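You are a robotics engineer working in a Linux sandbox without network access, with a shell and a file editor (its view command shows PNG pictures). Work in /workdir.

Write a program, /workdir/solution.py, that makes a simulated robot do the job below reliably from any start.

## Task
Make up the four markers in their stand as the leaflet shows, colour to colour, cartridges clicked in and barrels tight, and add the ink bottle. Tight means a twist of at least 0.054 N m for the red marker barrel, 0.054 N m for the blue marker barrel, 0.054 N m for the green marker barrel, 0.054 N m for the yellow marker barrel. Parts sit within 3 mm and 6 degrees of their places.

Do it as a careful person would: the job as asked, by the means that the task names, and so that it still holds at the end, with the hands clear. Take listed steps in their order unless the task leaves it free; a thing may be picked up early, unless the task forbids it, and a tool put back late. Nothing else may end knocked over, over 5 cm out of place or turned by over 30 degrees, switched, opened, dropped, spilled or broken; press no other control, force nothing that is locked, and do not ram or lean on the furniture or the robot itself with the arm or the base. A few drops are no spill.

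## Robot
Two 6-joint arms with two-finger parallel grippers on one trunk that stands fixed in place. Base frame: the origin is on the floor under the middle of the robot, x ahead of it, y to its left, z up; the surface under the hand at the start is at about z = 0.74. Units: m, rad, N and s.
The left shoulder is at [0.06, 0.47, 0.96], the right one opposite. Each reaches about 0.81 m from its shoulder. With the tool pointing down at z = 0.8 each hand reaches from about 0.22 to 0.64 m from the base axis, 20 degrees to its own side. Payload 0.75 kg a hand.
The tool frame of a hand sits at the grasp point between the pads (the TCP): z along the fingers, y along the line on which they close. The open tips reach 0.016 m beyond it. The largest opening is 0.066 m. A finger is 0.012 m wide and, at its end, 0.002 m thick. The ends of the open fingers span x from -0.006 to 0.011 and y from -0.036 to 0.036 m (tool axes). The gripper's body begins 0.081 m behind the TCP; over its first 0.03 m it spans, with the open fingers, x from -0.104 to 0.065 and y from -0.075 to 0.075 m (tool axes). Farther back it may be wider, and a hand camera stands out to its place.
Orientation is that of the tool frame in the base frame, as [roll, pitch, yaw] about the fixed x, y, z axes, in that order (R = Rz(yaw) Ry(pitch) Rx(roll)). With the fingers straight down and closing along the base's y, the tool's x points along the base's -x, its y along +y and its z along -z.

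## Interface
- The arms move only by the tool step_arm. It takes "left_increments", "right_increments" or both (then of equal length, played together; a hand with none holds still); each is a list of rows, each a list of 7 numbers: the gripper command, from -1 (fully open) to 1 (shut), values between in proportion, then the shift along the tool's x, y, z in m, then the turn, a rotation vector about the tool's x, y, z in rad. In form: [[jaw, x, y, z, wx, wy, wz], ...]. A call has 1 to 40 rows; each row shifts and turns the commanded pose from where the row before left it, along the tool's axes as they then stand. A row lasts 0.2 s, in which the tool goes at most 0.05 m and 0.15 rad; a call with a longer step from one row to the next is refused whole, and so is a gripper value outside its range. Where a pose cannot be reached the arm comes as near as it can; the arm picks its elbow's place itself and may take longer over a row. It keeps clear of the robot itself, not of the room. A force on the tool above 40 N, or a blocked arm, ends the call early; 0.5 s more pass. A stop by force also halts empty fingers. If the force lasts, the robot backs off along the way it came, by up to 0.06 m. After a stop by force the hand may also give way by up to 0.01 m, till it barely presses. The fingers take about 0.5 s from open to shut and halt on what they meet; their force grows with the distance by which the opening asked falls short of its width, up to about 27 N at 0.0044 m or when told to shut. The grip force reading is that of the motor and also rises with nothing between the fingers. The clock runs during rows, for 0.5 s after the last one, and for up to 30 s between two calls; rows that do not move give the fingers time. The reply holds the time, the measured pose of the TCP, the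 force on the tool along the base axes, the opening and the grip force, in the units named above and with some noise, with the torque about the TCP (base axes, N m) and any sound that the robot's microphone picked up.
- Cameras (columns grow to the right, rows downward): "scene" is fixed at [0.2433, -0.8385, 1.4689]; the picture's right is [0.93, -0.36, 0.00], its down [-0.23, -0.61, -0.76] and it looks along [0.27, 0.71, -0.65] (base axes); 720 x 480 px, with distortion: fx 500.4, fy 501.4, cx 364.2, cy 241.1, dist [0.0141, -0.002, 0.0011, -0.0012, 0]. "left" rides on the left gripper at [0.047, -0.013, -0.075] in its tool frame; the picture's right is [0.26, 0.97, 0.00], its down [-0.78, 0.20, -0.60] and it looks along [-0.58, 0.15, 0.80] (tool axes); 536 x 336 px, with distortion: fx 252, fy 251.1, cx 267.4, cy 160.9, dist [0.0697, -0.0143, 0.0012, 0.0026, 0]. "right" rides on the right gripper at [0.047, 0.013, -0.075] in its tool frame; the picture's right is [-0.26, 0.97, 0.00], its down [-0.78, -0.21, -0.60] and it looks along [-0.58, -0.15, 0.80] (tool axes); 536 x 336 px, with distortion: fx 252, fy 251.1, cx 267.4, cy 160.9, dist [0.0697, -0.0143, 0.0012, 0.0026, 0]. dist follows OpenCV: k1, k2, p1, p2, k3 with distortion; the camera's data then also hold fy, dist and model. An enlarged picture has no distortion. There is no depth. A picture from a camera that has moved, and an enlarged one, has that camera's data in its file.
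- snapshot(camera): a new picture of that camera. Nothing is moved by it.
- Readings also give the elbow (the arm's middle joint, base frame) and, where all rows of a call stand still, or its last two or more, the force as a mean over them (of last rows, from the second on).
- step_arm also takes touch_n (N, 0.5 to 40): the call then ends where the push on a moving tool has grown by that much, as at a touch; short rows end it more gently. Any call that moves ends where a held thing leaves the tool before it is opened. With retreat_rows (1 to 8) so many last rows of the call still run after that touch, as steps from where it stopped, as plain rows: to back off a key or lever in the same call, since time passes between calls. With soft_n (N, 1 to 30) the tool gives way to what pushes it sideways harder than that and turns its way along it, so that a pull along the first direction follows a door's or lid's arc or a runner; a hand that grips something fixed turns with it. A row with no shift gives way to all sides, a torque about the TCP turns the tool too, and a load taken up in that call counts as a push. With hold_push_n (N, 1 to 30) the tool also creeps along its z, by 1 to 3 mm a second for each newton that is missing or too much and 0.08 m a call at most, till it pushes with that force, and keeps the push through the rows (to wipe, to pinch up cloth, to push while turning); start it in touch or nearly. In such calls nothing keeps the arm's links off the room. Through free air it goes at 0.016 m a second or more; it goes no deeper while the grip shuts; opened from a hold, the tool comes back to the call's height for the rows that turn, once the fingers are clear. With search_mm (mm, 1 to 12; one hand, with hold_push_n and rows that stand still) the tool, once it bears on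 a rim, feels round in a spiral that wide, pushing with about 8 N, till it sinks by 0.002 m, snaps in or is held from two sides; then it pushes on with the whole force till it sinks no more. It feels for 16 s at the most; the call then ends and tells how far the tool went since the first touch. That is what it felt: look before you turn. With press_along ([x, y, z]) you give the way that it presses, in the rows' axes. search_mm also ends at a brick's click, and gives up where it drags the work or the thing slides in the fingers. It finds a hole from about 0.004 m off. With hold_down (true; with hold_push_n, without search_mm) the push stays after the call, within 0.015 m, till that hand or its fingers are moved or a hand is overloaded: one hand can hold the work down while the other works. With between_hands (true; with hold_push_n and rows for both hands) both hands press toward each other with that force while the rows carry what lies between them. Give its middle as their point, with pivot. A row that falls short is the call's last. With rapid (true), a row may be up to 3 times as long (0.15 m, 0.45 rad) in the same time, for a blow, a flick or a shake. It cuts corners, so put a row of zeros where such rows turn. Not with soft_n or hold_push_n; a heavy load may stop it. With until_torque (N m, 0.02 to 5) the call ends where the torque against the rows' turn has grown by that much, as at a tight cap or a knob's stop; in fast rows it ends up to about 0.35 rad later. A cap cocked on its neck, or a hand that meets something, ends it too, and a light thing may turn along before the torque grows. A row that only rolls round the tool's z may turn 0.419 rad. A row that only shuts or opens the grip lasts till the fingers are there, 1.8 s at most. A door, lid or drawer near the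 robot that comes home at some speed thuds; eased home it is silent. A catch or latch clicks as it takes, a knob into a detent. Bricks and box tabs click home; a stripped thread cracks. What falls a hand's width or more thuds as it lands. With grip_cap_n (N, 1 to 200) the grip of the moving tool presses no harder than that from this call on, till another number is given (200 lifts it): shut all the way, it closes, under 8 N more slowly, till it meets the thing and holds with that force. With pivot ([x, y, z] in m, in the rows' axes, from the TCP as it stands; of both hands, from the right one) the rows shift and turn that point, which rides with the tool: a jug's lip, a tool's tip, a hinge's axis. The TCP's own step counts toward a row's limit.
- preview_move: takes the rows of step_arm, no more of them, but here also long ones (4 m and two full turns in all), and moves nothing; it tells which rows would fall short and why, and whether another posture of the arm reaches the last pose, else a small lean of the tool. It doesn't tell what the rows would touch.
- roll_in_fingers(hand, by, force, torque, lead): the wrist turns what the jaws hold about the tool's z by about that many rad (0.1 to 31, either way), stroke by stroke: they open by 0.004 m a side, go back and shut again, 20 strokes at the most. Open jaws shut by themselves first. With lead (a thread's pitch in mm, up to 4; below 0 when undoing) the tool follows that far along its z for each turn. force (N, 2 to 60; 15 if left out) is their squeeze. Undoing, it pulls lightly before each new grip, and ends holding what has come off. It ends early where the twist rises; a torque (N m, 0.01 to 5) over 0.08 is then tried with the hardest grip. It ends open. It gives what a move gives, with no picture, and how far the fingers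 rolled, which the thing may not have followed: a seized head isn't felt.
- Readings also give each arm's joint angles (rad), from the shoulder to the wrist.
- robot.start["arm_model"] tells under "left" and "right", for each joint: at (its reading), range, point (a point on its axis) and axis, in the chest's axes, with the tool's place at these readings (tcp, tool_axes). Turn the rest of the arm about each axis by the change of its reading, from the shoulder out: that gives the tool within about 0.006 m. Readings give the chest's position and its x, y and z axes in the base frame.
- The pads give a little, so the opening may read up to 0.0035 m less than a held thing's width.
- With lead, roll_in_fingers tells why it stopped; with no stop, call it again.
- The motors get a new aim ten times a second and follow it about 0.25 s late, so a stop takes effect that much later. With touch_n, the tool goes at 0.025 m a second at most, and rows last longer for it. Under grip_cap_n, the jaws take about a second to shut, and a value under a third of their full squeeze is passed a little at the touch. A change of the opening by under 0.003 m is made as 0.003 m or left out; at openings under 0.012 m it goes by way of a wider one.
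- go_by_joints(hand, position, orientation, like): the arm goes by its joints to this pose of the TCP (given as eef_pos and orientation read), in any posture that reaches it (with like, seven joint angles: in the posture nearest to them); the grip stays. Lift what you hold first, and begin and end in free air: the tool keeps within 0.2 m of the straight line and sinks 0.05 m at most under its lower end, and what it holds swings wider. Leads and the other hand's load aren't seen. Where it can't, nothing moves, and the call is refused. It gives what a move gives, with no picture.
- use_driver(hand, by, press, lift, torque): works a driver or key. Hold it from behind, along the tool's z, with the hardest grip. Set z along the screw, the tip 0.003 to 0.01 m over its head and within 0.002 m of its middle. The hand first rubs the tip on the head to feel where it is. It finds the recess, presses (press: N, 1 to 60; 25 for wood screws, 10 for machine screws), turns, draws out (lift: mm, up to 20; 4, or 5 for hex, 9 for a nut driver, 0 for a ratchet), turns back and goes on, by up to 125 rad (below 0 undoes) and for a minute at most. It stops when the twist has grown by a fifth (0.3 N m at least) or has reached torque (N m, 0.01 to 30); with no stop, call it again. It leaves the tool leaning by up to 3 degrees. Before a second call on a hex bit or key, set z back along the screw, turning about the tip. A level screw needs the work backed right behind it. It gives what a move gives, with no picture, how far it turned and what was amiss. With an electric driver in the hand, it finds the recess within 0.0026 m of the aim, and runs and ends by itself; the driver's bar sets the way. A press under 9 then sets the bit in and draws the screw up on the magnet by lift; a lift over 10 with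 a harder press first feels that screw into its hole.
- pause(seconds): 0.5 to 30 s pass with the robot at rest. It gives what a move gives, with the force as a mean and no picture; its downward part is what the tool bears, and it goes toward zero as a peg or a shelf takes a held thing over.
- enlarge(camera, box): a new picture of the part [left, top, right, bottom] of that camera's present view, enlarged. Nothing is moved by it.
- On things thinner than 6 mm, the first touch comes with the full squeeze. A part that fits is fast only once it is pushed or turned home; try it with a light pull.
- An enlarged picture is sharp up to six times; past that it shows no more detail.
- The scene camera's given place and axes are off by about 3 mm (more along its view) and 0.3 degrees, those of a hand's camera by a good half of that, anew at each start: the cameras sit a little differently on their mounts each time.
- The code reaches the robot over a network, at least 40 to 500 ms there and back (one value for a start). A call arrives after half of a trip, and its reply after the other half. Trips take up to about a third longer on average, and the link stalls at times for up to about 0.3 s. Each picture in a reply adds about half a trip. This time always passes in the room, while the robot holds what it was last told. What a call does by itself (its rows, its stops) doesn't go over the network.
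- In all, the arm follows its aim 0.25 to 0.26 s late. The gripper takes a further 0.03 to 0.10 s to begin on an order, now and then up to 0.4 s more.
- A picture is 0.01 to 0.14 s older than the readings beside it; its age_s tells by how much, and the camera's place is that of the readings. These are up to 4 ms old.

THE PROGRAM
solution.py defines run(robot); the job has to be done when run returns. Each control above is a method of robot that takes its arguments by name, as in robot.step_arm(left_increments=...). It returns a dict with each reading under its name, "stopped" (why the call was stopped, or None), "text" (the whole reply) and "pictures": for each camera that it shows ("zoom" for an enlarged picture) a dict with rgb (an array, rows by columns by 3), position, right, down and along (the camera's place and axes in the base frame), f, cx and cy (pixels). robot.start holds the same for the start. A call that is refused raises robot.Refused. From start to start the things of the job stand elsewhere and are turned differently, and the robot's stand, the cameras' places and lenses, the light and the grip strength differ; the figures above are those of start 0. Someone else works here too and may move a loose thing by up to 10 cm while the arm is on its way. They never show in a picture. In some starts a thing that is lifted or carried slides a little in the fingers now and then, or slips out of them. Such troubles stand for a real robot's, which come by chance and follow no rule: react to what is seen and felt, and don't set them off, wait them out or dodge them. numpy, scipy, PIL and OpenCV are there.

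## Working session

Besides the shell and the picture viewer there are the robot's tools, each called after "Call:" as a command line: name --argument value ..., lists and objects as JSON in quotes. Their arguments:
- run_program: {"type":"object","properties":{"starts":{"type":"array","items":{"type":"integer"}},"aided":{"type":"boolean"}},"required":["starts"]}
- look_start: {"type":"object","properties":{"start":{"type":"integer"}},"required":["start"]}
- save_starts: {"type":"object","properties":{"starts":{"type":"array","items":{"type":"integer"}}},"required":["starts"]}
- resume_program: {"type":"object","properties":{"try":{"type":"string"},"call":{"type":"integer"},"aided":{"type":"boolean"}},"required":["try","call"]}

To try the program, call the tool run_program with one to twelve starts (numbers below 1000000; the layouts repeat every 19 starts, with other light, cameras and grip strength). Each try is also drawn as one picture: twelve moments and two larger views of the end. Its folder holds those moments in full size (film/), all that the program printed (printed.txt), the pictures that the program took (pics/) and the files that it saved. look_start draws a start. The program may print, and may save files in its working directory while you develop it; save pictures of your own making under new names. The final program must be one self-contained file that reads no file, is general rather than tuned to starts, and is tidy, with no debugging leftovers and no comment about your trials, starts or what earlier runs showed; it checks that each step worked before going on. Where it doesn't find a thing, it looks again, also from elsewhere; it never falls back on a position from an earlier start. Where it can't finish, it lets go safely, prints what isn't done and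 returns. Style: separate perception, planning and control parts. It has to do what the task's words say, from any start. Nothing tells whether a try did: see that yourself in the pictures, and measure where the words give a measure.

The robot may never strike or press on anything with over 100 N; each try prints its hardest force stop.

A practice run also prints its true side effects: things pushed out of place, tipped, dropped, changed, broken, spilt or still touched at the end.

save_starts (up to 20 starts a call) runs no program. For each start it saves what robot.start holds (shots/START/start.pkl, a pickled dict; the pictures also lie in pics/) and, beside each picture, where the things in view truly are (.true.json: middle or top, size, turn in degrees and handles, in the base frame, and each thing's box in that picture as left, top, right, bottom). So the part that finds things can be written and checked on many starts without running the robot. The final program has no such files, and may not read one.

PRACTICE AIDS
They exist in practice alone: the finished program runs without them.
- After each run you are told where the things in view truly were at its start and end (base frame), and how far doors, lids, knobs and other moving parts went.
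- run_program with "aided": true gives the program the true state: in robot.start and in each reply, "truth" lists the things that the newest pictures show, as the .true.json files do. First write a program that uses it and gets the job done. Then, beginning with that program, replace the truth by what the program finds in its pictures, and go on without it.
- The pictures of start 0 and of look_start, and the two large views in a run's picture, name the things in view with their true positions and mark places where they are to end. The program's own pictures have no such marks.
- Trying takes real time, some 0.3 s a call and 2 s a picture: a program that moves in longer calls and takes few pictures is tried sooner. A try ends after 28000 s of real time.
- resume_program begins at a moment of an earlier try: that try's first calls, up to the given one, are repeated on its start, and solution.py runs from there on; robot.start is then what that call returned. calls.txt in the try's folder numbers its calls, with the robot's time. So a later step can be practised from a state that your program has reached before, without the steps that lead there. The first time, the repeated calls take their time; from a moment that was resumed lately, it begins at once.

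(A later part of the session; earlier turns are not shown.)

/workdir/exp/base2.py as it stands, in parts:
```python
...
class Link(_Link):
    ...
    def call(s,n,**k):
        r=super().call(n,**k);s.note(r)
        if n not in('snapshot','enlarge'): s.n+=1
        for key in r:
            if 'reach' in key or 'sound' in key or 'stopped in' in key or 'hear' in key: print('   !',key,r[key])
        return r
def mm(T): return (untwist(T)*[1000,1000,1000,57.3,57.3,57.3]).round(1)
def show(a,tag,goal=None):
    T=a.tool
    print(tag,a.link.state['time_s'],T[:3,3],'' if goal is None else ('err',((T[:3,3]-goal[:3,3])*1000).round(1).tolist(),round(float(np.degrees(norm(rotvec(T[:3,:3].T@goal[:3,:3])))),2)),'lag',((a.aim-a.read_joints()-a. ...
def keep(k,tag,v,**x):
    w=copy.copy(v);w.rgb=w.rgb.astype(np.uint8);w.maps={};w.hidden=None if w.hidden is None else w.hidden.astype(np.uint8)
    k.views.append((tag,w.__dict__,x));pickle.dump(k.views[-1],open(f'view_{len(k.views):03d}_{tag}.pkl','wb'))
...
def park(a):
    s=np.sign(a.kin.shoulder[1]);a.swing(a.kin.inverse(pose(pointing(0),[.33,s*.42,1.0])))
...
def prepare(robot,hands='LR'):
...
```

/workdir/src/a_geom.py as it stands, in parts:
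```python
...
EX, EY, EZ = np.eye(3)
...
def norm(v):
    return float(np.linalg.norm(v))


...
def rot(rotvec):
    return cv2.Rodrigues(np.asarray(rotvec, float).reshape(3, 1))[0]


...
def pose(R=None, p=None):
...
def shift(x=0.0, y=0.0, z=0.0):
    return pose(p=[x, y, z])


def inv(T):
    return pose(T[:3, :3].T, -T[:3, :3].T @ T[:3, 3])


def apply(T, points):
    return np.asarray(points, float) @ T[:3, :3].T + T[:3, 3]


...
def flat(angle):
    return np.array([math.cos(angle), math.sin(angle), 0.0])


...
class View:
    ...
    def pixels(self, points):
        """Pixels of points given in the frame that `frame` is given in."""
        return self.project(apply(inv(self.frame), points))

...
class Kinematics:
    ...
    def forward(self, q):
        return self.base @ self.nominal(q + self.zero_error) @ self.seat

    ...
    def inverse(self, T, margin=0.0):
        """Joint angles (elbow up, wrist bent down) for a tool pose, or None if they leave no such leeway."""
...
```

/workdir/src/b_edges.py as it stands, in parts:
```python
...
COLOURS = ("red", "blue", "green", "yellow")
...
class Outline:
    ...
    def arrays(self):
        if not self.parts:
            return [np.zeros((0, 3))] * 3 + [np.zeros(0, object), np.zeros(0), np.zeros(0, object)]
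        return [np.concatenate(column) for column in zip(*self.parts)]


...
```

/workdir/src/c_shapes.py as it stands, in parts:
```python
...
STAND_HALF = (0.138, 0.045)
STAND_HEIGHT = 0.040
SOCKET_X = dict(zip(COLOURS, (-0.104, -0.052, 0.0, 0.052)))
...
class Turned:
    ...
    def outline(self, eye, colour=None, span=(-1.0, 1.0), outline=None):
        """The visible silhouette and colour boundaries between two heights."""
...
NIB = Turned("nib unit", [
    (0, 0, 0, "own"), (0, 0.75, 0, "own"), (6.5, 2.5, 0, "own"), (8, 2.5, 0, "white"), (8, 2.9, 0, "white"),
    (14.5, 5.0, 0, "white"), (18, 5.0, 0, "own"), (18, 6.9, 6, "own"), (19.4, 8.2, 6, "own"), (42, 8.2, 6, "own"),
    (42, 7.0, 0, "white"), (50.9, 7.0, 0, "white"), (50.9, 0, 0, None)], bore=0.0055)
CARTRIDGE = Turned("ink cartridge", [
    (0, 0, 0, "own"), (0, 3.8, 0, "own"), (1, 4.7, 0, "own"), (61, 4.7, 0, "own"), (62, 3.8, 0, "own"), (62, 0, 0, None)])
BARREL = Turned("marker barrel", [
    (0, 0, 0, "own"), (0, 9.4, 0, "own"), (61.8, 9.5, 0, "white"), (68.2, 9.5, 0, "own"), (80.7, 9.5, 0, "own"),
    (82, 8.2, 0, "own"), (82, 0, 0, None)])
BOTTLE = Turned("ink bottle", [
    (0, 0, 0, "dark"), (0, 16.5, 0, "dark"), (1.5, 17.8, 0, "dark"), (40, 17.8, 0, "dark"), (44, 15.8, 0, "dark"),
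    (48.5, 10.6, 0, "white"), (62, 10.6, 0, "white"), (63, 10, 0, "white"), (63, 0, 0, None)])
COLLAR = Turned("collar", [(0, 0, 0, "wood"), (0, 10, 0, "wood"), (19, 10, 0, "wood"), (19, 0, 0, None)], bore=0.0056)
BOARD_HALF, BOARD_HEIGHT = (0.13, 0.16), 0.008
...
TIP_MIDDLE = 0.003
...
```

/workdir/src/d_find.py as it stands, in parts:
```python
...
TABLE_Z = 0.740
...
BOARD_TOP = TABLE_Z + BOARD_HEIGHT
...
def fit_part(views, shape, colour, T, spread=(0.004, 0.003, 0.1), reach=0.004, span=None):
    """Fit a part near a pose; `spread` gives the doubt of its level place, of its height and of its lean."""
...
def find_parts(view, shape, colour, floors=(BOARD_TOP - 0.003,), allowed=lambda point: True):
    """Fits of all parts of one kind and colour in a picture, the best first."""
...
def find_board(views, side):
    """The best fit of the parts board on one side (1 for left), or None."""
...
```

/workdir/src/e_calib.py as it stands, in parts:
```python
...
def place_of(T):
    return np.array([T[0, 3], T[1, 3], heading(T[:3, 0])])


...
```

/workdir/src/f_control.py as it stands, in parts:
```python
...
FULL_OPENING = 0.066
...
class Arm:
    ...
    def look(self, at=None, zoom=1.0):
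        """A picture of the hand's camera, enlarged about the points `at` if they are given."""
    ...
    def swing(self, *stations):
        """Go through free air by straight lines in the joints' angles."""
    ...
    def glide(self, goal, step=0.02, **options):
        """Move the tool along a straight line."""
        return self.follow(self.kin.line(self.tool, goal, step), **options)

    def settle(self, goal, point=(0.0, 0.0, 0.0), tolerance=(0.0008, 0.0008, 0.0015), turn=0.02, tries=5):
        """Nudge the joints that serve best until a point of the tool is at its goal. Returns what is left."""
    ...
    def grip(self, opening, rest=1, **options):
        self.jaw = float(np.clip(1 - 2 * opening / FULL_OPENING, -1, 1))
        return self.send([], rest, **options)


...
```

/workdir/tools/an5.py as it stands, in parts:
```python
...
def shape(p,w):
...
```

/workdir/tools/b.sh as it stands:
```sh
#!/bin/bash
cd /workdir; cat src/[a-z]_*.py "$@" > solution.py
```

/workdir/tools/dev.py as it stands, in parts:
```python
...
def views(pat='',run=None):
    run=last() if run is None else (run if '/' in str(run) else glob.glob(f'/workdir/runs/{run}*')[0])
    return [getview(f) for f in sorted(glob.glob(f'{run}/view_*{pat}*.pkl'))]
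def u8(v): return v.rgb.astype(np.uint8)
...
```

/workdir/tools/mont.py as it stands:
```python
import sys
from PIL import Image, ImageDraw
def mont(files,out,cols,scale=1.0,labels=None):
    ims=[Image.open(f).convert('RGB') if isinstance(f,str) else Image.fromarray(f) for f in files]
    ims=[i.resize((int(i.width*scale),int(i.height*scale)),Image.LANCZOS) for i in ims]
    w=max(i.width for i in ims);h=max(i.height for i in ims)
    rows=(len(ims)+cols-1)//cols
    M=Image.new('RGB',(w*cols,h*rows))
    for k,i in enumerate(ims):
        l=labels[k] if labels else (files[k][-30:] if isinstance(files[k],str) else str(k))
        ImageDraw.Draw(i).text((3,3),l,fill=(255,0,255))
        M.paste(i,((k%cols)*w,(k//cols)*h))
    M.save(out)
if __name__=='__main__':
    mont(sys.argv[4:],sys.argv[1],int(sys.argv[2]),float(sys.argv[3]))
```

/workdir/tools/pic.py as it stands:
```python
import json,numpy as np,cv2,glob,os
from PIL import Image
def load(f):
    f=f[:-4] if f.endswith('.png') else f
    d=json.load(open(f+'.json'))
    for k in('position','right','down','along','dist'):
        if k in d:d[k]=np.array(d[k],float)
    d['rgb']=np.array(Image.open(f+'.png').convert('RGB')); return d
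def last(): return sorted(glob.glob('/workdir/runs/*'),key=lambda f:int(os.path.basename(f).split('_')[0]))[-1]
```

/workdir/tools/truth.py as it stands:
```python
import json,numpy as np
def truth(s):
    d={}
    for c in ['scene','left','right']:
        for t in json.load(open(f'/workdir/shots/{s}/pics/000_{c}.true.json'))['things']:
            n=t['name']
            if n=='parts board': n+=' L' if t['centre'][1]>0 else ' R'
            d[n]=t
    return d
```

View /workdir/start0/pics/000_scene.png

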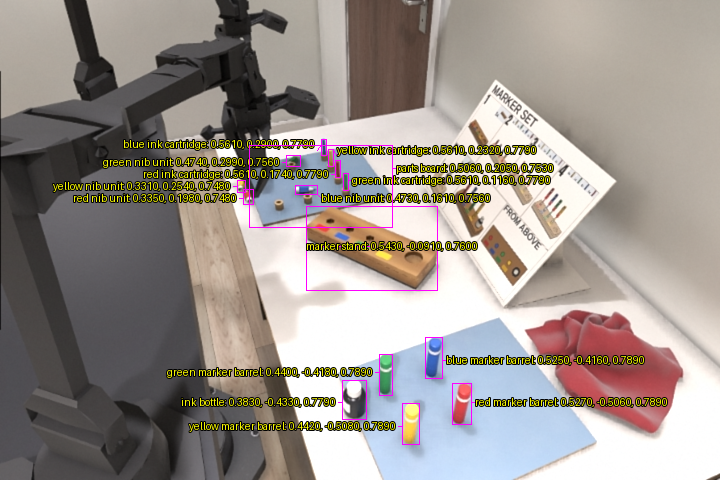

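```bash
cd /workdir && cat > tools/t4.py <<'EOF'
exec(open('/workdir/tools/dev.py').read())
import time
ims=[]
for run in sys.argv[1:]:
    V=views(run='/workdir/runs/'+run);tr=pickle.load(open(f'/workdir/runs/{run}/truth.pkl','rb'))
    for i,v in enumerate(V):
        t0=time.time();im=u8(v).copy()
        jobs=[(K,c) for K in(NIB,CARTRIDGE) for c in COLOURS]+[(COLLAR,None)] if i<2 else [(BARREL,c) for c in COLOURS]+[(BOTTLE,None)]
        for K,c in jobs:
            F=find_parts(v,K,c)
            t=tr.get(f'{c} {K.kind}' if c else K.kind)
            print(run,i,K.kind,c,[(((apply(f.T,[0,0,K.length/2])-(t['centre'] if t else 0))*1000).round().tolist(),round(f.score,2),round(f.support,2),round(f.T[2,2],1)) for f in F])
            for f in F:
                for p in v.pixels(apply(f.T,K.outline(apply(inv(f.T),v.frame[:3,3]),c).arrays()[0])): cv2.circle(im,(int(p[0]),int(p[1])),0,(255,0,255))
        print('time',time.time()-t0);ims.append(im)
    for s,W in((1,V[:2]),(-1,V[2:])):
        t0=time.time();f=find_board(W,s);print('board',f and (place_of(f.T),f.T[2,3],f.support),time.time()-t0)
mont(ims,'v/a.png',3,1)
EOF
python3 tools/t4.py 015_start1 015_start7 015_start12 | cut -c1-220
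```

```text
015_start1 0 nib unit red [([2.0, 6.0, -5.0], np.float64(0.55), 0.79, np.float64(-0.1))]
015_start1 0 nib unit blue [([1.0, -2.0, 4.0], np.float64(0.38), 0.69, np.float64(0.0))]
015_start1 0 nib unit green []
015_start1 0 nib unit yellow [([2.0, 4.0, -5.0], np.float64(0.31), 0.63, np.float64(-0.1))]
015_start1 0 ink cartridge red [([4.0, 5.0, -4.0], np.float64(0.99), 1.0, np.float64(1.0)), ([327.0, -254.0, -29.0], np.float64(0.86), 0.96, np.float64(-0.0)), ([254.0, -238.0, -2.0], np.float64(0.84), 0.95, np.float64(1
015_start1 0 ink cartridge blue [([318.0, -397.0, -28.0], np.float64(0.36), 0.81, np.float64(0.0))]
015_start1 0 ink cartridge green [([5.0, 4.0, -4.0], np.float64(1.0), 1.0, np.float64(1.0)), ([308.0, -250.0, -28.0], np.float64(0.94), 0.98, np.float64(0.0)), ([337.0, -257.0, -27.0], np.float64(0.73), 0.89, np.float64(
015_start1 0 ink cartridge yellow [([300.0, -393.0, -28.0], np.float64(0.53), 0.87, np.float64(0.0)), ([283.0, -387.0, -25.0], np.float64(0.43), 0.77, np.float64(0.1)), ([329.0, -400.0, -28.0], np.float64(0.38), 0.69, np
015_start1 0 collar None [([399.0, 273.0, 754.0], np.float64(0.6), 0.94, np.float64(1.0)), ([398.0, 424.0, 753.0], np.float64(0.51), 0.96, np.float64(1.0)), ([470.0, 273.0, 753.0], np.float64(0.47), 0.94, np.float64(1.0)
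time 5.802367925643921
015_start1 1 nib unit red [([2.0, 2.0, -4.0], np.float64(0.69), 0.87, np.float64(0.0))]
015_start1 1 nib unit blue [([1.0, 2.0, 4.0], np.float64(0.32), 0.63, np.float64(0.1))]
015_start1 1 nib unit green [([3.0, 2.0, -2.0], np.float64(0.65), 0.83, np.float64(-0.0))]
015_start1 1 nib unit yellow [([3.0, 1.0, -4.0], np.float64(0.21), 0.62, np.float64(0.0))]
015_start1 1 ink cartridge red [([6.0, 2.0, -4.0], np.float64(0.99), 1.0, np.float64(1.0)), ([28.0, -4.0, -29.0], np.float64(0.57), 0.74, np.float64(0.0)), ([-160.0, 113.0, -3.0], np.float64(0.28), 0.55, np.float64(1.0))
015_start1 1 ink cartridge blue [([5.0, 4.0, -5.0], np.float64(0.99), 1.0, np.float64(1.0)), ([-239.0, -79.0, -3.0], np.float64(0.3), 0.54, np.float64(1.0))]
015_start1 1 ink cartridge green [([7.0, 1.0, -4.0], np.float64(1.0), 1.0, np.float64(1.0)), ([31.0, -11.0, -29.0], np.float64(0.63), 0.79, np.float64(0.0)), ([-125.0, 113.0, -3.0], np.float64(0.25), 0.48, np.float64(1.0
015_start1 1 ink cartridge yellow [([4.0, 3.0, -4.0], np.float64(0.8), 1.0, np.float64(1.0)), ([27.0, 2.0, -29.0], np.float64(0.48), 0.72, np.float64(0.0)), ([-194.0, -7.0, -3.0], np.float64(0.22), 0.54, np.float64(1.0))
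015_start1 1 collar None [([401.0, 423.0, 752.0], np.float64(0.48), 1.0, np.float64(1.0)), ([470.0, 423.0, 753.0], np.float64(0.41), 0.88, np.float64(1.0)), ([400.0, 271.0, 754.0], np.float64(0.29), 0.85, np.float64(1.0)
time 3.3690719604492188
015_start1 2 marker barrel red [([9.0, 0.0, -3.0], np.float64(0.39), 0.85, np.float64(1.0)), ([55.0, -30.0, -35.0], np.float64(0.15), 0.49, np.float64(-0.0))]
015_start1 2 marker barrel blue [([10.0, 1.0, -5.0], np.float64(0.67), 0.82, np.float64(1.0)), ([38.0, -7.0, -28.0], np.float64(0.3), 0.57, np.float64(0.1))]
015_start1 2 marker barrel green [([8.0, 1.0, -5.0], np.float64(0.6), 0.8, np.float64(1.0))]
015_start1 2 marker barrel yellow []
015_start1 2 ink bottle None []
time 4.372859716415405
015_start1 3 marker barrel red [([10.0, 3.0, -6.0], np.float64(0.65), 0.82, np.float64(1.0)), ([38.0, 12.0, -27.0], np.float64(0.29), 0.6, np.float64(0.1))]
015_start1 3 marker barrel blue []
015_start1 3 marker barrel green [([6.0, 3.0, -4.0], np.float64(0.59), 0.88, np.float64(1.0)), ([23.0, 30.0, -35.0], np.float64(0.33), 0.68, np.float64(-0.0))]
015_start1 3 marker barrel yellow [([9.0, 2.0, -6.0], np.float64(0.21), 0.6, np.float64(1.0))]
015_start1 3 ink bottle None [([9.0, 2.0, -4.0], np.float64(0.58), 0.82, np.float64(1.0)), ([24.0, 2.0, -21.0], np.float64(0.38), 0.71, np.float64(-0.2))]
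time 2.6174213886260986
board None 0.13060855865478516
board None 0.12353205680847168
015_start7 0 nib unit red [([2.0, 5.0, -4.0], np.float64(0.47), 0.75, np.float64(-0.0))]
015_start7 0 nib unit blue []
015_start7 0 nib unit green [([4.0, 4.0, -5.0], np.float64(0.57), 0.78, np.float64(-0.1))]
015_start7 0 nib unit yellow []
015_start7 0 ink cartridge red [([5.0, 7.0, -4.0], np.float64(0.98), 1.0, np.float64(1.0)), ([28.0, -0.0, -29.0], np.float64(0.57), 0.74, np.float64(0.0)), ([-218.0, 104.0, -3.0], np.float64(0.29), 0.54, np.float64(1.0))
015_start7 0 ink cartridge blue [([4.0, 7.0, -4.0], np.float64(0.98), 1.0, np.float64(1.0))]
015_start7 0 ink cartridge green [([6.0, 6.0, -4.0], np.float64(1.0), 1.0, np.float64(1.0)), ([32.0, -7.0, -28.0], np.float64(0.62), 0.79, np.float64(0.0)), ([-213.0, 47.0, -3.0], np.float64(0.23), 0.53, np.float64(1.0))
015_start7 0 ink cartridge yellow [([3.0, 7.0, -4.0], np.float64(0.66), 0.97, np.float64(1.0)), ([25.0, 5.0, -28.0], np.float64(0.41), 0.7, np.float64(0.0))]
015_start7 0 collar None [([466.0, 217.0, 753.0], np.float64(0.36), 0.82, np.float64(1.0)), ([396.0, 210.0, 753.0], np.float64(0.3), 0.9, np.float64(1.0))]
time 2.972710132598877
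015_start7 1 nib unit red [([2.0, 4.0, -4.0], np.float64(0.44), 0.71, np.float64(-0.1))]
015_start7 1 nib unit blue [([4.0, 4.0, -4.0], np.float64(0.31), 0.75, np.float64(-0.0))]
015_start7 1 nib unit green []
015_start7 1 nib unit yellow [([2.0, 4.0, -4.0], np.float64(0.23), 0.53, np.float64(-0.0))]
015_start7 1 ink cartridge red []
015_start7 1 ink cartridge blue [([1.0, 7.0, -3.0], np.float64(0.54), 1.0, np.float64(1.0)), ([38.0, -16.0, -30.0], np.float64(0.42), 0.87, np.float64(-0.0))]
015_start7 1 ink cartridge green []
015_start7 1 ink cartridge yellow []
015_start7 1 collar None [([395.0, 210.0, 753.0], np.float64(0.26), 0.78, np.float64(1.0))]
time 2.1873373985290527
015_start7 2 marker barrel red []
015_start7 2 marker barrel blue []
015_start7 2 marker barrel green [([10.0, 4.0, -4.0], np.float64(0.53), 0.88, np.float64(1.0)), ([26.0, -34.0, -29.0], np.float64(0.2), 0.57, np.float64(0.1))]
015_start7 2 marker barrel yellow [([20.0, -26.0, -32.0], np.float64(0.38), 0.96, np.float64(0.0)), ([11.0, 2.0, -4.0], np.float64(0.3), 0.91, np.float64(1.0)), ([13.0, -4.0, -32.0], np.float64(0.15), 0.48, np.float64(-0
015_start7 2 ink bottle None [([296.0, -12.0, -16.0], np.float64(0.31), 0.75, np.float64(-0.0)), ([313.0, 377.0, -11.0], np.float64(0.28), 0.62, np.float64(0.1)), ([276.0, -16.0, -18.0], np.float64(0.22), 0.46, np.float6
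time 6.175583362579346
015_start7 3 marker barrel red [([11.0, 5.0, -3.0], np.float64(0.38), 0.84, np.float64(1.0)), ([37.0, -11.0, -34.0], np.float64(0.19), 0.59, np.float64(0.0))]
015_start7 3 marker barrel blue [([12.0, 6.0, -5.0], np.float64(0.65), 0.81, np.float64(1.0)), ([42.0, 1.0, -28.0], np.float64(0.26), 0.58, np.float64(0.1))]
015_start7 3 marker barrel green [([10.0, 5.0, -3.0], np.float64(0.59), 0.81, np.float64(1.0))]
015_start7 3 marker barrel yellow []
015_start7 3 ink bottle None [([11.0, 6.0, -3.0], np.float64(0.37), 0.68, np.float64(1.0)), ([395.0, 109.0, -15.0], np.float64(0.32), 0.64, np.float64(0.0)), ([24.0, 3.0, -17.0], np.float64(0.3), 0.62, np.float64(-0.0)),
time 4.3757336139678955
board None 0.12107181549072266
board None 0.11392521858215332
015_start12 0 nib unit red [([-4.0, -0.0, -3.0], np.float64(0.46), 0.73, np.float64(0.0))]
015_start12 0 nib unit blue [([-4.0, -0.0, -2.0], np.float64(0.56), 0.75, np.float64(-0.0))]
015_start12 0 nib unit green [([-3.0, -0.0, -2.0], np.float64(0.67), 0.84, np.float64(0.0))]
015_start12 0 nib unit yellow []
015_start12 0 ink cartridge red [([-2.0, -2.0, -4.0], np.float64(0.98), 0.98, np.float64(1.0))]
015_start12 0 ink cartridge blue [([-1.0, 0.0, -4.0], np.float64(0.99), 1.0, np.float64(1.0))]
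015_start12 0 ink cartridge green [([-106.0, 110.0, -3.0], np.float64(0.3), 0.55, np.float64(1.0))]
015_start12 0 ink cartridge yellow [([-2.0, -1.0, -3.0], np.float64(0.76), 0.94, np.float64(1.0))]
015_start12 0 collar None [([344.0, 224.0, 753.0], np.float64(0.53), 1.0, np.float64(1.0)), ([415.0, 221.0, 754.0], np.float64(0.44), 0.97, np.float64(1.0)), ([510.0, 179.0, 753.0], np.float64(0.37), 0.79, np.float64(1.0
time 2.4085488319396973
015_start12 1 nib unit red []
015_start12 1 nib unit blue [([-5.0, 1.0, -3.0], np.float64(0.36), 0.64, np.float64(-0.0))]
015_start12 1 nib unit green [([-4.0, -0.0, -4.0], np.float64(0.54), 0.77, np.float64(-0.0))]
015_start12 1 nib unit yellow []
015_start12 1 ink cartridge red []
015_start12 1 ink cartridge blue []
015_start12 1 ink cartridge green []
015_start12 1 ink cartridge yellow []
015_start12 1 collar None [([414.0, 221.0, 753.0], np.float64(0.35), 0.88, np.float64(1.0)), ([343.0, 224.0, 754.0], np.float64(0.24), 0.73, np.float64(1.0))]
time 0.8481097221374512
015_start12 2 marker barrel red [([326.0, 47.0, -34.0], np.float64(0.25), 0.48, np.float64(0.0))]
015_start12 2 marker barrel blue []
015_start12 2 marker barrel green [([-9.0, -9.0, -4.0], np.float64(0.64), 0.84, np.float64(1.0)), ([-1.0, -50.0, -28.0], np.float64(0.23), 0.64, np.float64(0.1))]
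015_start12 2 marker barrel yellow []
015_start12 2 ink bottle None [([296.0, 360.0, -14.0], np.float64(0.22), 0.53, np.float64(0.0)), ([262.0, 357.0, -2.0], np.float64(0.18), 0.47, np.float64(1.0))]
time 5.312698602676392
015_start12 3 marker barrel red []
015_start12 3 marker barrel blue [([-3.0, -5.0, -5.0], np.float64(0.62), 0.8, np.float64(1.0))]
015_start12 3 marker barrel green [([-5.0, -4.0, -4.0], np.float64(0.37), 0.64, np.float64(1.0))]
015_start12 3 marker barrel yellow [([-6.0, -7.0, -4.0], np.float64(0.28), 0.76, np.float64(1.0))]
015_start12 3 ink bottle None [([-4.0, -7.0, -3.0], np.float64(0.37), 0.78, np.float64(1.0)), ([9.0, -14.0, -18.0], np.float64(0.28), 0.71, np.float64(-0.1))]
time 4.523954153060913
board None 0.10840773582458496
board None 0.11052680015563965
```

View /workdir/v/a.png

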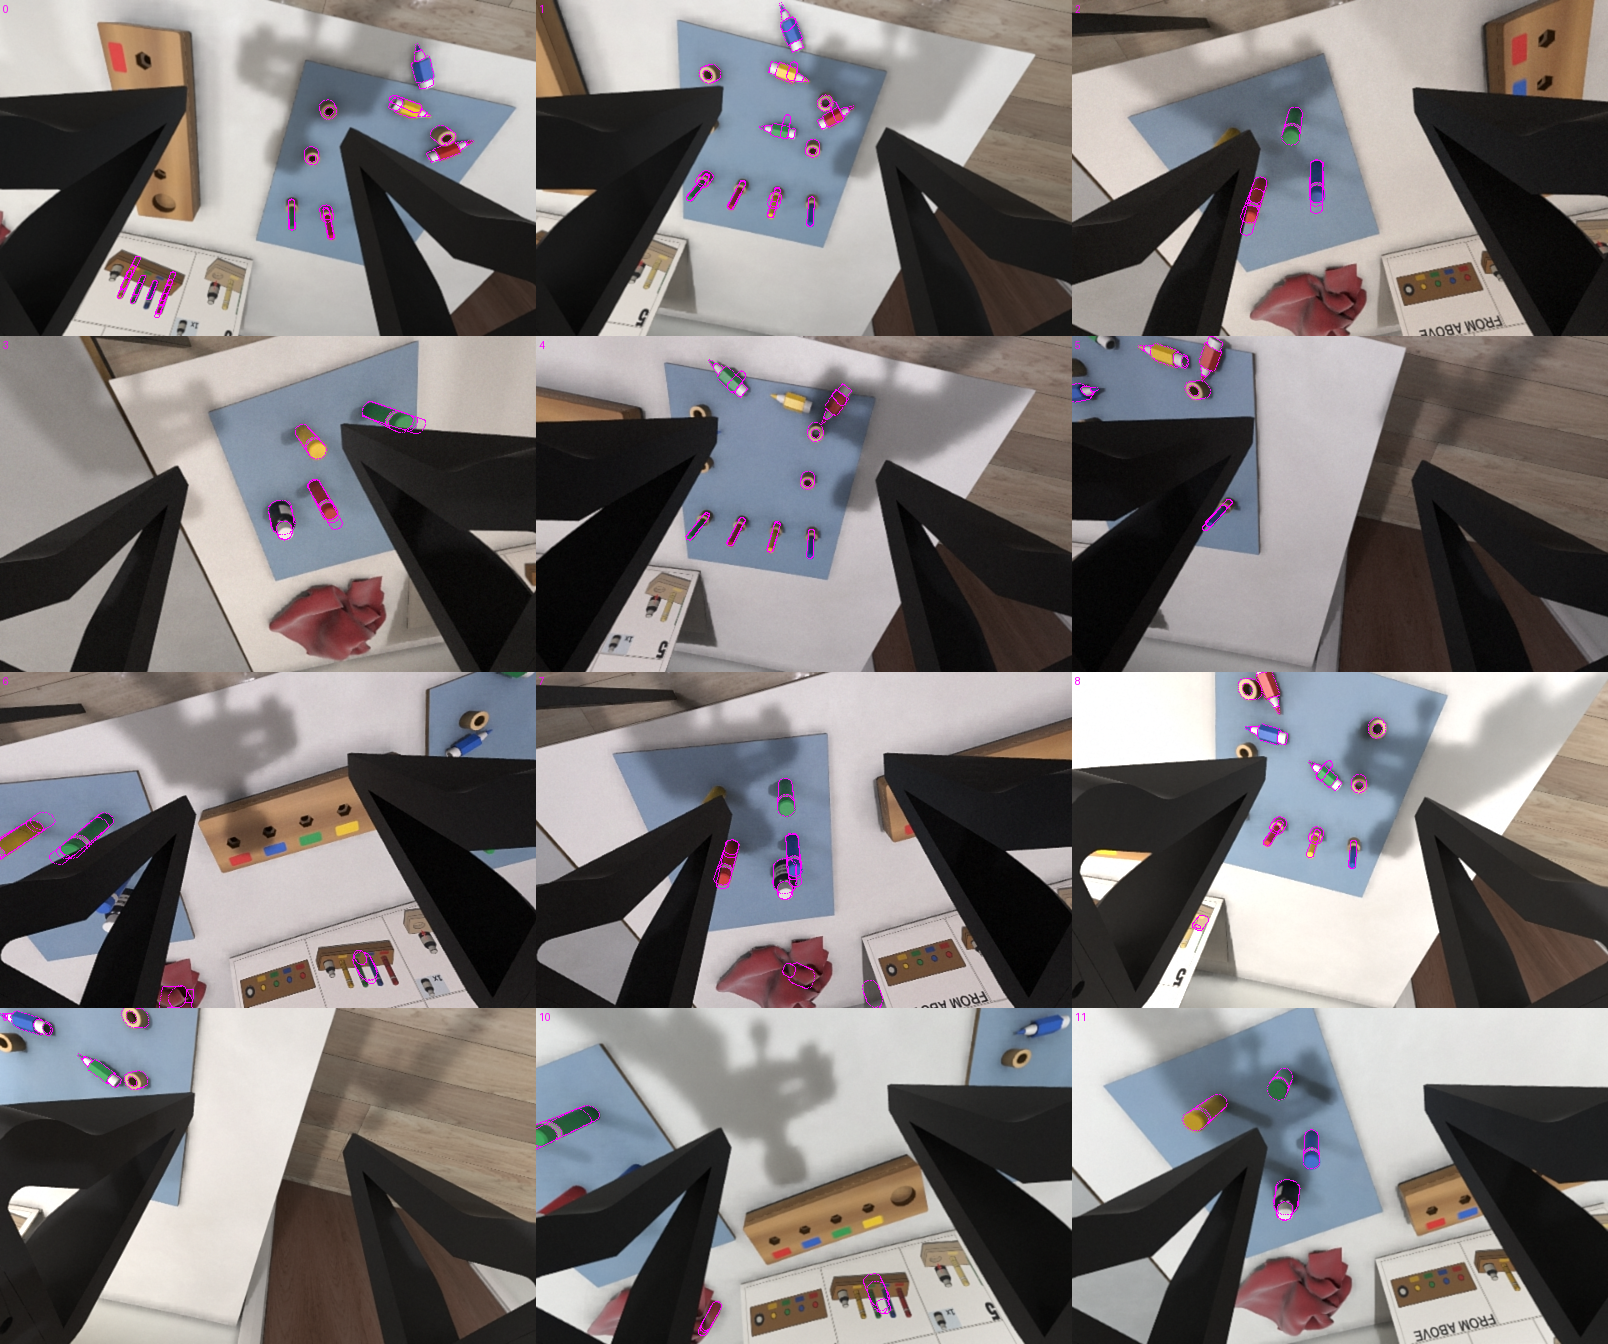

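```bash
cd /workdir && cat > src/f_plan.py <<'EOF'


# ======================================================================
# Planning: the scene, and what the hand would touch in it
# ======================================================================

PAD = np.array([TIP_MIDDLE, 0.0, 0.0125])   # the point of the tool at which things are pinched


def frustum(z0, x0, y0, z1, x1, y1, spacing):
    """Points all over a block with a rectangle at each end; lengths in mm, the result in m."""
    counts = [int(size / spacing) + 2 for size in (np.ptp([*x0, *x1]), np.ptp([*y0, *y1]), abs(z1 - z0))]
    u, v, w = (grid.ravel() for grid in np.meshgrid(*(np.linspace(0, 1, count) for count in counts)))
    ends = [np.column_stack([x[0] + u * (x[1] - x[0]), y[0] + v * (y[1] - y[0]), np.full(len(u), z)])
            for x, y, z in ((x0, y0, z0), (x1, y1, z1))]
    return (ends[0] + w[:, None] * (ends[1] - ends[0]))[(u * (1 - u) * v * (1 - v) * w * (1 - w)) == 0] / 1000


def block(x, y, z, spacing=11):
    return frustum(z[0], x, y, z[1], x, y, spacing)


FINGER = np.vstack([frustum(17.4, (-1.7, 8), (0, 2), 0, (-8, 11.6), (0, 9.5), 5),
                    frustum(0, (-8, 11.6), (0, 9.5), -25, (-19, 18), (2, 21), 8),
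                    frustum(-25, (-24, 24), (3, 24), -68, (-30, 32), (6, 31), 11)])
HAND_BODY = np.vstack([block((-35, 32), (-78, 78), (-68, -100)), block((32, 66), (-30, 30), (-65, -90)),
                       block((-110, -62), (-25, 25), (-88, -135)), block((-62, 15), (-30, 30), (-100, -130), 15),
                       block((-38, 38), (-38, 38), (-130, -240), 19)])


def hand_points(opening):
    finger = FINGER + EY * opening / 2
    return np.vstack([finger, finger * [1, -1, 1], HAND_BODY])


def box_distance(points, half):
    beyond = np.abs(points) - half
    return np.linalg.norm(np.maximum(beyond, 0), axis=-1) + np.minimum(beyond.max(-1), 0)


class Part:
    """A part and its pose, which is None while the part is in a hand or its whereabouts are unknown."""

    def __init__(self, shape, colour=None, T=None):
        self.shape, self.colour, self.T = shape, colour, T
        self.name = f"{colour} {shape.kind}" if colour else shape.kind
        self.seated = False

    @property
    def middle(self):
        return apply(self.T, EZ * self.shape.length / 2)

    @property
    def upright(self):
        return self.T[2, 2] > 0.8

    def distance(self, points):
        local = apply(inv(self.T), points)
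        low, high, radius = self.shape.cylinders.T
        out = np.hypot(local[:, 0], local[:, 1])[:, None] - radius
        beyond = np.maximum(low - local[:, 2:], local[:, 2:] - high)
        return float(np.min(np.hypot(np.maximum(out, 0), np.maximum(beyond, 0)) + np.minimum(np.maximum(out, beyond), 0)))


class Scene:
    """What is known of the things on the table."""

    def __init__(self):
        self.stand = None
        self.parts = {(shape, colour): Part(shape, colour) for shape in (NIB, CARTRIDGE, BARREL) for colour in COLOURS}
        self.parts[BOTTLE, None] = Part(BOTTLE)
        self.collars, self.boards = [], {}
        self.front, self.back = 0.3, 0.62

    def things(self):
        return [part for part in [*self.parts.values(), *self.collars] if part.T is not None]

    def floor(self, points):
        """Height of the table, or of the board on it, under points."""
        points = np.asarray(points, float)
        height = np.full(points.shape[:-1], TABLE_Z)
        for board in self.boards.values():
            height[np.all(np.abs(apply(inv(board), points)[..., :2]) < BOARD_HALF, axis=-1)] = BOARD_TOP
        return height

    def clearance(self, points, ignore=(), enough=0.03):
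        """Least distance of points from the scene, up to `enough`; `ignore` may hold parts, "stand" and "floor"."""
        least = min(enough, np.min(self.back + 0.25 * (points[:, 2] - TABLE_Z) - points[:, 0]))
        points = points[points[:, 2] < 0.885 + enough]
        if not len(points):
            return least
        if "floor" not in ignore:
            least = min(least, np.min(points[:, 2] - self.floor(points)))
        if "stand" not in ignore:
            local = apply(inv(self.stand), points) + EZ * STAND_HEIGHT / 2
            least = min(least, box_distance(local, (*STAND_HALF, STAND_HEIGHT / 2)).min())
        for part in self.things():
            if part not in ignore:
                near = np.abs(points - part.middle).max(1) < part.shape.length / 2 + part.shape.radius + max(least, 0)
                if near.any():
                    least = min(least, part.distance(points[near]))
        return least


def grasp_pose(lean, height, pad=PAD):
    """A part's pose in the tool frame when pinched at a height; at a positive lean its foot is on the camera's side."""
    up = np.array([-math.sin(lean), 0.0, -math.cos(lean)])
    return pose(np.column_stack([EY, np.cross(up, EY), up]), pad - up * height)


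def turned(T, angle):
    return T @ pose(rot(EZ * angle))


def raised(T, height):
    return shift(z=height) @ T


def route(kin, scene, start, goal, points, margin=0.012):
    """Joint stations that take the hand's points through free air from one posture to another, or None."""
    def gap(q):
        return scene.clearance(apply(kin.forward(q), points))

    def free(a, b):
        count = int(np.max(np.abs(b - a) * [30, 30, 25, 8, 12, 8])) + 2
        needed = np.minimum(margin, np.minimum(gap(a) + 0.004 * np.arange(count), gap(b) + 0.004 * np.arange(count)[::-1]))
        return all(gap(a + (b - a) * k / (count - 1)) > needed[k] - 0.003 for k in range(count))

    def lifted(q, height):
        over = kin.inverse(raised(kin.forward(q), height))
        return over if over is not None else q - np.array([0, height / 0.5, 0, 0, 0, 0])

    if free(start, goal):
        return [goal]
    for height in (0.04, 0.08, 0.13, 0.2):
        first, last = lifted(start, height), lifted(goal, height)
        if free(start, first) and free(last, goal):
            for tuck in (0.0, 0.25, 0.5):
                middle = (first + last) / 2 - np.array([0, tuck, -0.5 * tuck, 0, 0, 0])
                if free(first, middle) and free(middle, last):
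                    return [first, middle, last, goal]
    return None
EOF
git init -q 2>/dev/null; mv src/f_control.py src/g_control.py
cat >> exp/base2.py <<'EOF'
def true_pose(t,K):
    c=np.array(t['centre'])
    if t['tilt']>45:
        z=-flat(np.radians(t['yaw']+90));x=np.cross(EZ,z);return pose(np.column_stack([x,np.cross(z,x),z]),c-z*K.length/2)
    return pose(rot(EZ*np.radians(t['yaw'])),c-EZ*K.length/2)
def true_scene(k,S):
    sc=Scene();sc.stand=S
    for p in sc.parts.values():
        if p.name in k.truth: p.T=true_pose(k.truth[p.name],p.shape)
    return sc
def tru(k,n): t=k.truth.get(n);return t and (t['centre'],t['yaw'],t['tilt'])
def save(k,tag,*st):
    r,s=k.robot,k.state;k.robot=k.state=None;V=k.views;k.views=[]
    ids={id(x):n for n,x in dict(NIB=NIB,CARTRIDGE=CARTRIDGE,BARREL=BARREL,BOTTLE=BOTTLE,COLLAR=COLLAR).items()}
    class P(pickle.Pickler):
        def persistent_id(s,o):
            if isinstance(o,type) and o.__name__ in globals() and globals()[o.__name__] is o: return o.__name__
            return ids.get(id(o))
    P(open(f'state_{tag}.pkl','wb')).dump((k,*st));k.robot,k.state,k.views=r,s,V;print('SAVED',tag,'call',k.n,k.state['time_s'])
def restore(robot,f):
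    class U(pickle.Unpickler):
        def persistent_load(s,n): return globals()[n]
    st=U(open(f,'rb')).load();st[0].robot=robot;st[0].state=robot.start;return st
EOF
head -30 runs/015_start1/calls.txt; cat runs/015_start1/printed.txt
```

```text
1 0.8 s go_by_joints
2 2.7 s step_arm
3 3.7 s go_by_joints
4 5.7 s step_arm
5 5.8 s snapshot
6 8.2 s step_arm
7 8.2 s snapshot
8 11.4 s step_arm
9 11.4 s snapshot
10 14.4 s step_arm
11 14.5 s snapshot
12 23.1 s step_arm
13 25.7 s step_arm
14 25.8 s snapshot
15 29.4 s step_arm
16 29.4 s snapshot
17 32.2 s step_arm
18 32.3 s snapshot
19 42.6 s step_arm
20 44.1 s step_arm
21 46.4 s step_arm
22 46.5 s snapshot
23 49.3 s step_arm
24 49.3 s snapshot
25 53.0 s step_arm
26 53.0 s snapshot
27 56.2 s step_arm
28 56.3 s snapshot
29 60.5 s step_arm
30 60.5 s snapshot
right 933 mount [ 2.8 -1.4 -0.7 -0.   0.1  0.2] white [210.84 200.24 192.32]
left 1856 mount [-0.5 -1.5 -1.7 -0.1  0.2 -0.3] white [224.68 221.04 215.64]
stand [[0.4931 0.0572 0.1325]] true [0.489  0.055  0.1222] [1.2, 0.3, 0.5, 0.3, 0.2, 0.3, 0.4, 0.7, 0.5, 0.1, 0.4, 0.5, 0.8, 0.7]
[-1.2 -0.1  0.   3.5  0.2  0.1] [ 1.   2.3 -2.8 -3.1 -5.4  5.3  0.1  0.4 -0.5  0.9  0.1 -0. ]
[-0.3  0.4  0.1  2.3 -2.4 -0.8] [ -1.   -2.3   1.3  -3.2 -10.5  -1.4   0.8   0.2  -0.   -3.1   0.1  -0.1]
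```

```bash
cd /workdir && sed -i "s/        if n not in('snapshot','enlarge'): s.n+=1/        s.n+=1/" exp/base2.py && cat >> src/f_plan.py <<'EOF'


def merit(kin, scene, poses, points, ignore=()):
    """How good a run of tool poses is for the arm's joints and for clearance (up to 2), or None if it won't do."""
    leeway, gap = 0.25, 0.008
    joints = [kin.inverse(T, 0.04) for T in poses]
    if any(q is None for q in joints) or np.ptp(joints, axis=0).max() > 0.9:
        return None
    for T, q in zip(poses, joints):
        leeway, gap = min(leeway, kin.leeway(q)), scene.clearance(apply(T, points), ignore, gap)
        if gap < 0.0012:
            return None
    return math.sqrt(leeway / 0.25) + math.sqrt(gap / 0.008)


def backed(T, distance):
    return T @ shift(z=-distance)


def pick_turns(part):
    """Turns about its own axis at which a part offers itself to the fingers."""
    if part.upright:
        return np.arange(6) * math.pi / 3 + math.pi / 6 if part.shape is NIB else np.arange(24) * math.pi / 12
    level = math.atan2(-part.T[2, 0], part.T[2, 1])
    return [level]


def picks(kin, scene, part, grasp, lift):
    """The ways (merit, tool pose, opening) to take a part in a given grasp."""
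    turns = pick_turns(part)
    for turn in turns if part.upright else (turns[0], turns[0] + math.pi):
        tool = turned(part.T, turn) @ inv(grasp)
        if tool[2, 2] > -0.5:
            continue
        poses = [tool, backed(tool, 0.02), backed(tool, 0.05), raised(tool, lift)]
        for slack in (0.016, 0.011):
            opening = min(2 * part.shape.radius + slack, FULL_OPENING)
            value = merit(kin, scene, poses, hand_points(opening), [part])
            if value is not None:
                yield value + 20 * slack, tool, opening
                break


def placements(kin, scene, part, grasp, target, turns, lift, ignore=()):
    """The ways (merit, tool pose) to put a held part at a target, turned about its axis by any of the given angles."""
    points = hand_points(2 * part.shape.radius + 0.009)
    for turn in turns:
        tool = turned(target, turn) @ inv(grasp)
        value = merit(kin, scene, [tool, backed(tool, 0.03), raised(tool, lift)], points, [part, *ignore])
        if value is not None:
            yield value, tool
EOF
cat > exp/e12.py <<'EOF'
def socket(S,c,z): return S@shift(SOCKET_X[c],0,z)
def go(a,sc,T,extra=None):
    pts=hand_points(a.opening)
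    if extra is not None: pts=np.vstack([pts,extra])
    r=route(a.kin,sc,a.joints,a.kin.inverse(T),pts);a.swing(*r)
def box(T,K): return apply(T,np.array([[x,y,z] for x in(-1,1) for y in(-1,1) for z in(0,1)])*[K.radius+.006,K.radius+.006,K.length+.012]-[0,0,.006])
def run(robot):
    k,L,R,S=prepare(robot);sc=true_scene(k,S);sc.back=.66
    sc.boards={1:pose(p=[.456,.286,BOARD_TOP]),-1:pose(p=[.454,-.385,BOARD_TOP])}
    save(k,'cal',L,R,sc)
    for c in COLOURS:
        p=sc.parts[NIB,c];opts=[]
        for lean in np.radians([42,46,50,54,58]):
            G=grasp_pose(lean,.036)
            a=max(picks(L.kin,sc,p,G,.05),key=lambda x:x[0],default=None)
            b=max(placements(L.kin,sc,p,G,socket(S,c,-.022),np.arange(6)*math.pi/3,.04),key=lambda x:x[0],default=None)
            print(c,round(np.degrees(lean)),a and round(a[0],2),b and round(b[0],2),end=' | ')
            if a and b: opts.append((a[0]+b[0],G,a,b))
        print()
        if not opts: continue
        _,G,(_,T,op),(_,Tp)=max(opts,key=lambda x:x[0])
        L.grip(op,2);V=[]
        for off in((.03,0,-.09),(.012,0,-.05)):
            go(L,sc,T@shift(*off));v=L.look(box(p.T,NIB),4);V.append(v);keep(k,'pre',v)
        f=fit_part(V,NIB,c,p.T,(.01,.003,.1),.008)
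        print('fit',mm(inv(p.T)@f.T),f.support,f.rms)
        T=f.T@inv(p.T)@T;p.T=None
        L.glide(backed(T,.02));L.settle(backed(T,.02),PAD);L.glide(T,.008);L.settle(T,PAD,(.0015,.0015,.001));show(L,'at',T)
        L.grip(0,3);show(L,'shut',T);L.glide(raised(T,.06));show(L,'up');
        v=L.look(box(L.tool@G,NIB),4);keep(k,'hand',v,G=G)
        for roll in(0,math.pi/6,-math.pi/6):
            f=fit_part([v],NIB,c,turned(v.tool@G,roll),(.002,.002,.06),.004);print('  hand',roll,mm(inv(v.tool@G)@f.T),round(f.support,2),round(f.rms,2))
        print(tru(k,p.name))
        go(L,sc,raised(Tp,.06),apply(G,[[0,0,0],[0,0,.02]]));keep(k,'over',L.look(),G=G)
        L.glide(raised(Tp,.015));L.settle(raised(Tp,.015),apply(G,[0,0,.018]));keep(k,'hover',L.look(),G=G);print(tru(k,p.name))
        L.glide(Tp,.004);show(L,'down',Tp);keep(k,'in',L.look(),G=G);print(tru(k,p.name))
        L.grip(.028,3);L.glide(backed(Tp,.05));v=L.look();keep(k,'out',v);print(tru(k,p.name),apply(pose(rot(EZ*np.radians(k.truth['marker stand']['yaw'])),k.truth['marker stand']['centre']),[SOCKET_X[c],0,0]),tru(k,'marker stand'))
        p.T=socket(S,c,-.029)
    park(L);save(k,'nibs',L,R,sc)
EOF
tools/b.sh exp/base2.py exp/e12.py
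```

```text
(no output)
```

Call:
run_program --starts '[10]' --aided true

```text
start 10: the program ran to its end; ended at 129 s after 63 calls; force stops 1, the hardest at 40 N; side effects: none; picture: runs/016_start10/film.png
truly, at the start (base frame, m): marker stand middle [0.405, -0.015, 0.76], turned 66.0 degrees; red nib unit middle [0.401, 0.368, 0.756], turned -37.0 degrees; blue nib unit middle [0.393, 0.308, 0.756], turned -4.0 degrees; green nib unit middle [0.356, 0.247, 0.756], turned 108.0 degrees; yellow nib unit middle [0.354, 0.305, 0.756], turned 102.0 degrees; ink bottle middle [0.313, -0.446, 0.779], turned -9.0 degrees; red ink cartridge middle [0.511, 0.255, 0.779], turned -90.0 degrees; red marker barrel middle [0.442, -0.407, 0.789], turned -83.0 degrees; blue ink cartridge middle [0.512, 0.371, 0.779], turned -90.0 degrees; blue marker barrel middle [0.43, -0.318, 0.789], turned -83.0 degrees; green ink cartridge middle [0.51, 0.197, 0.779], turned -90.0 degrees; green marker barrel middle [0.346, -0.329, 0.789], turned -83.0 degrees; yellow ink cartridge middle [0.511, 0.313, 0.779], turned -90.0 degrees; yellow marker barrel middle [0.358, -0.418, 0.789], turned -83.0 degrees; parts board middle [0.456, 0.286, 0.753], turned -90.0 degrees; parts board middle [0.454, -0.385, 0.752], turned -83.0 degrees
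truly, at the end (base frame, m): marker stand middle [0.405, -0.015, 0.76], turned 66.0 degrees; red nib unit middle [0.363, -0.11, 0.784], turned 6.0 degrees; ink bottle middle [0.313, -0.446, 0.779], turned -9.0 degrees; red ink cartridge middle [0.517, 0.257, 0.779], turned -91.0 degrees; red marker barrel middle [0.442, -0.407, 0.789], turned -83.0 degrees; blue ink cartridge middle [0.519, 0.373, 0.779], turned -91.0 degrees; blue marker barrel middle [0.43, -0.318, 0.789], turned -83.0 degrees; green marker barrel middle [0.346, -0.329, 0.789], turned -83.0 degrees; yellow ink cartridge middle [0.518, 0.315, 0.779], turned -91.0 degrees; yellow marker barrel middle [0.358, -0.418, 0.789], turned -83.0 degrees; parts board middle [0.454, -0.385, 0.752], turned -83.0 degrees; parts board middle [0.462, 0.289, 0.753], turned -91.0 degrees
right 2114 mount [ 0.2  0.6 -0.3 -0.  -0.1 -0.1] white [195.48 188.92 178.44]
left 1947 mount [-1.  -2.2 -2.7 -0.   0.1  0.1] white [228.5 208.5 196.5]
stand [[ 0.4019 -0.016   1.1467]] true [ 0.405  -0.015   1.1519] [0.4, 0.7, 0.4, 0.4, 0.5, 0.3, 0.3, 0.5, 0.4, 0.4, 0.2, 0.2, 0.3, 0.4]
[ 0.3 -0.2  0.1 -0.4 -0.2 -2. ] [-1.1  1.  -1.2 -1.9  1.5 -1.3  0.3  0.5 -0.5 -0.3  1.5  0.2]
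[-0.6  0.1  0.4  1.7  2.1 -2.5] [ 1.1 -1.   0.5  0.6 -7.6 -2.7  0.1 -0.7 -0.2  0.5  0.1 -0.3]
SAVED cal call 34 84.3
red 42 None 1.94 | red 46 None 1.94 | red 50 1.71 1.92 | red 54 1.72 1.94 | red 58 1.73 1.88 | 
fit [-0.7 -0.3  1.2 -0.1 -0.5  0.9] 0.7704447632711621 0.6885276943786721
   ! stopped in row 2 (left hand) the force on the tool passed its limit at 40 N (the readings are from after the stop); the commanded pose is now the measured one
at 105.2 [0.3894 0.3486 0.7688] ('err', [2.3, -3.0, 4.7], 1.0) lag [-8. 42.  7. 13.  1. 19.] F [-1.7, -1.4, 13.5] [-0.02, 0.37, -0.28] w 0.0309 0.1
shut 106.8 [0.3885 0.3502 0.7672] ('err', [1.4, -1.4, 3.1], 1.01) lag [-6. 37.  8.  9. -1. -4.] F [-4.6, 0.6, 10.9] [-0.21, -0.13, -0.19] w 0.0165 33.5
up 108.3 [0.3856 0.3528 0.8199]  lag [ -5. -11.  -5.   6.   4. -17.] F [-0.1, -0.6, -7.6] [-0.25, -0.06, -0.18] w 0.0159 32.9
  hand 0 [-0.3  0.  -0.6 -0.1  1.3 -0. ] 0.08 0.32
  hand 0.5235987755982988 [-1.2 -0.7  0.3  0.  -0.3 32.4] 0.11 0.55
  hand -0.5235987755982988 [ -1.2  -0.7   0.3   0.2  -0.3 -27.6] 0.11 0.55
([0.403, 0.376, 0.809], -33.0, 90)
([0.362, -0.114, 0.788], -11.0, 3)
down 118.3 [ 0.3589 -0.1081  0.8185] ('err', [0.6, -5.6, 14.8], 1.26) lag [ -6.  36.   5.  12.   3. -23.] F [-8.2, 9.5, 13.5] [0.04, 0.0, 0.04] w 0.0156 33.1
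([0.363, -0.116, 0.789], -13.0, 14)
([0.363, -0.11, 0.784], 6.0, 14) [ 0.3627 -0.11    0.76  ] ([0.405, -0.015, 0.76], 66.0, 0)
blue 42 None 1.94 | blue 46 None 1.94 | blue 50 None 1.94 | blue 54 None 1.94 | blue 58 None 1.95 | 
green 42 None 1.94 | green 46 None 1.94 | green 50 None 1.94 | green 54 None 1.94 | green 58 None 1.95 | 
yellow 42 None 1.94 | yellow 46 None 1.94 | yellow 50 None 1.94 | yellow 54 None 1.94 | yellow 58 None 1.95 | 
SAVED nibs call 63 128.8
```

```bash
cd /workdir && cat > tools/m.py <<'EOF'
exec(open('/workdir/tools/dev.py').read())
pat=sys.argv[1] if len(sys.argv)>1 else '';a=int(sys.argv[2]) if len(sys.argv)>2 else 0;b=int(sys.argv[3]) if len(sys.argv)>3 else a+9
V=views(pat,os.environ.get('RUN'))[a:b];print([v.tag for v in V])
mont([cv2.resize(u8(v),(536,336),interpolation=cv2.INTER_AREA) for v in V],'v/a.png',3,float(os.environ.get('SC',1)))
EOF
python3 tools/m.py; sed -n 35,63p runs/016_start10/calls.txt | tr '\n' ';'
```

```text
['pre', 'pre', 'hand', 'over', 'hover', 'in', 'out']
35 86.4 s step_arm;36 91.0 s step_arm;37 91.3 s enlarge;38 92.7 s step_arm;39 93.0 s enlarge;40 94.5 s step_arm;41 95.6 s step_arm;42 96.8 s step_arm;43 97.9 s step_arm;44 99.5 s step_arm;45 100.6 s step_arm;46 101.8 s step_arm;47 102.9 s step_arm;48 104.1 s step_arm;49 105.2 s step_arm;50 106.8 s step_arm;51 108.3 s step_arm;52 108.6 s enlarge;53 109.8 s go_by_joints;54 114.4 s step_arm;55 114.6 s snapshot;56 116.3 s step_arm;57 116.5 s snapshot;58 118.3 s step_arm;59 118.6 s snapshot;60 121.5 s step_arm;61 123.1 s step_arm;62 123.4 s snapshot;63 128.8 s step_arm;
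```

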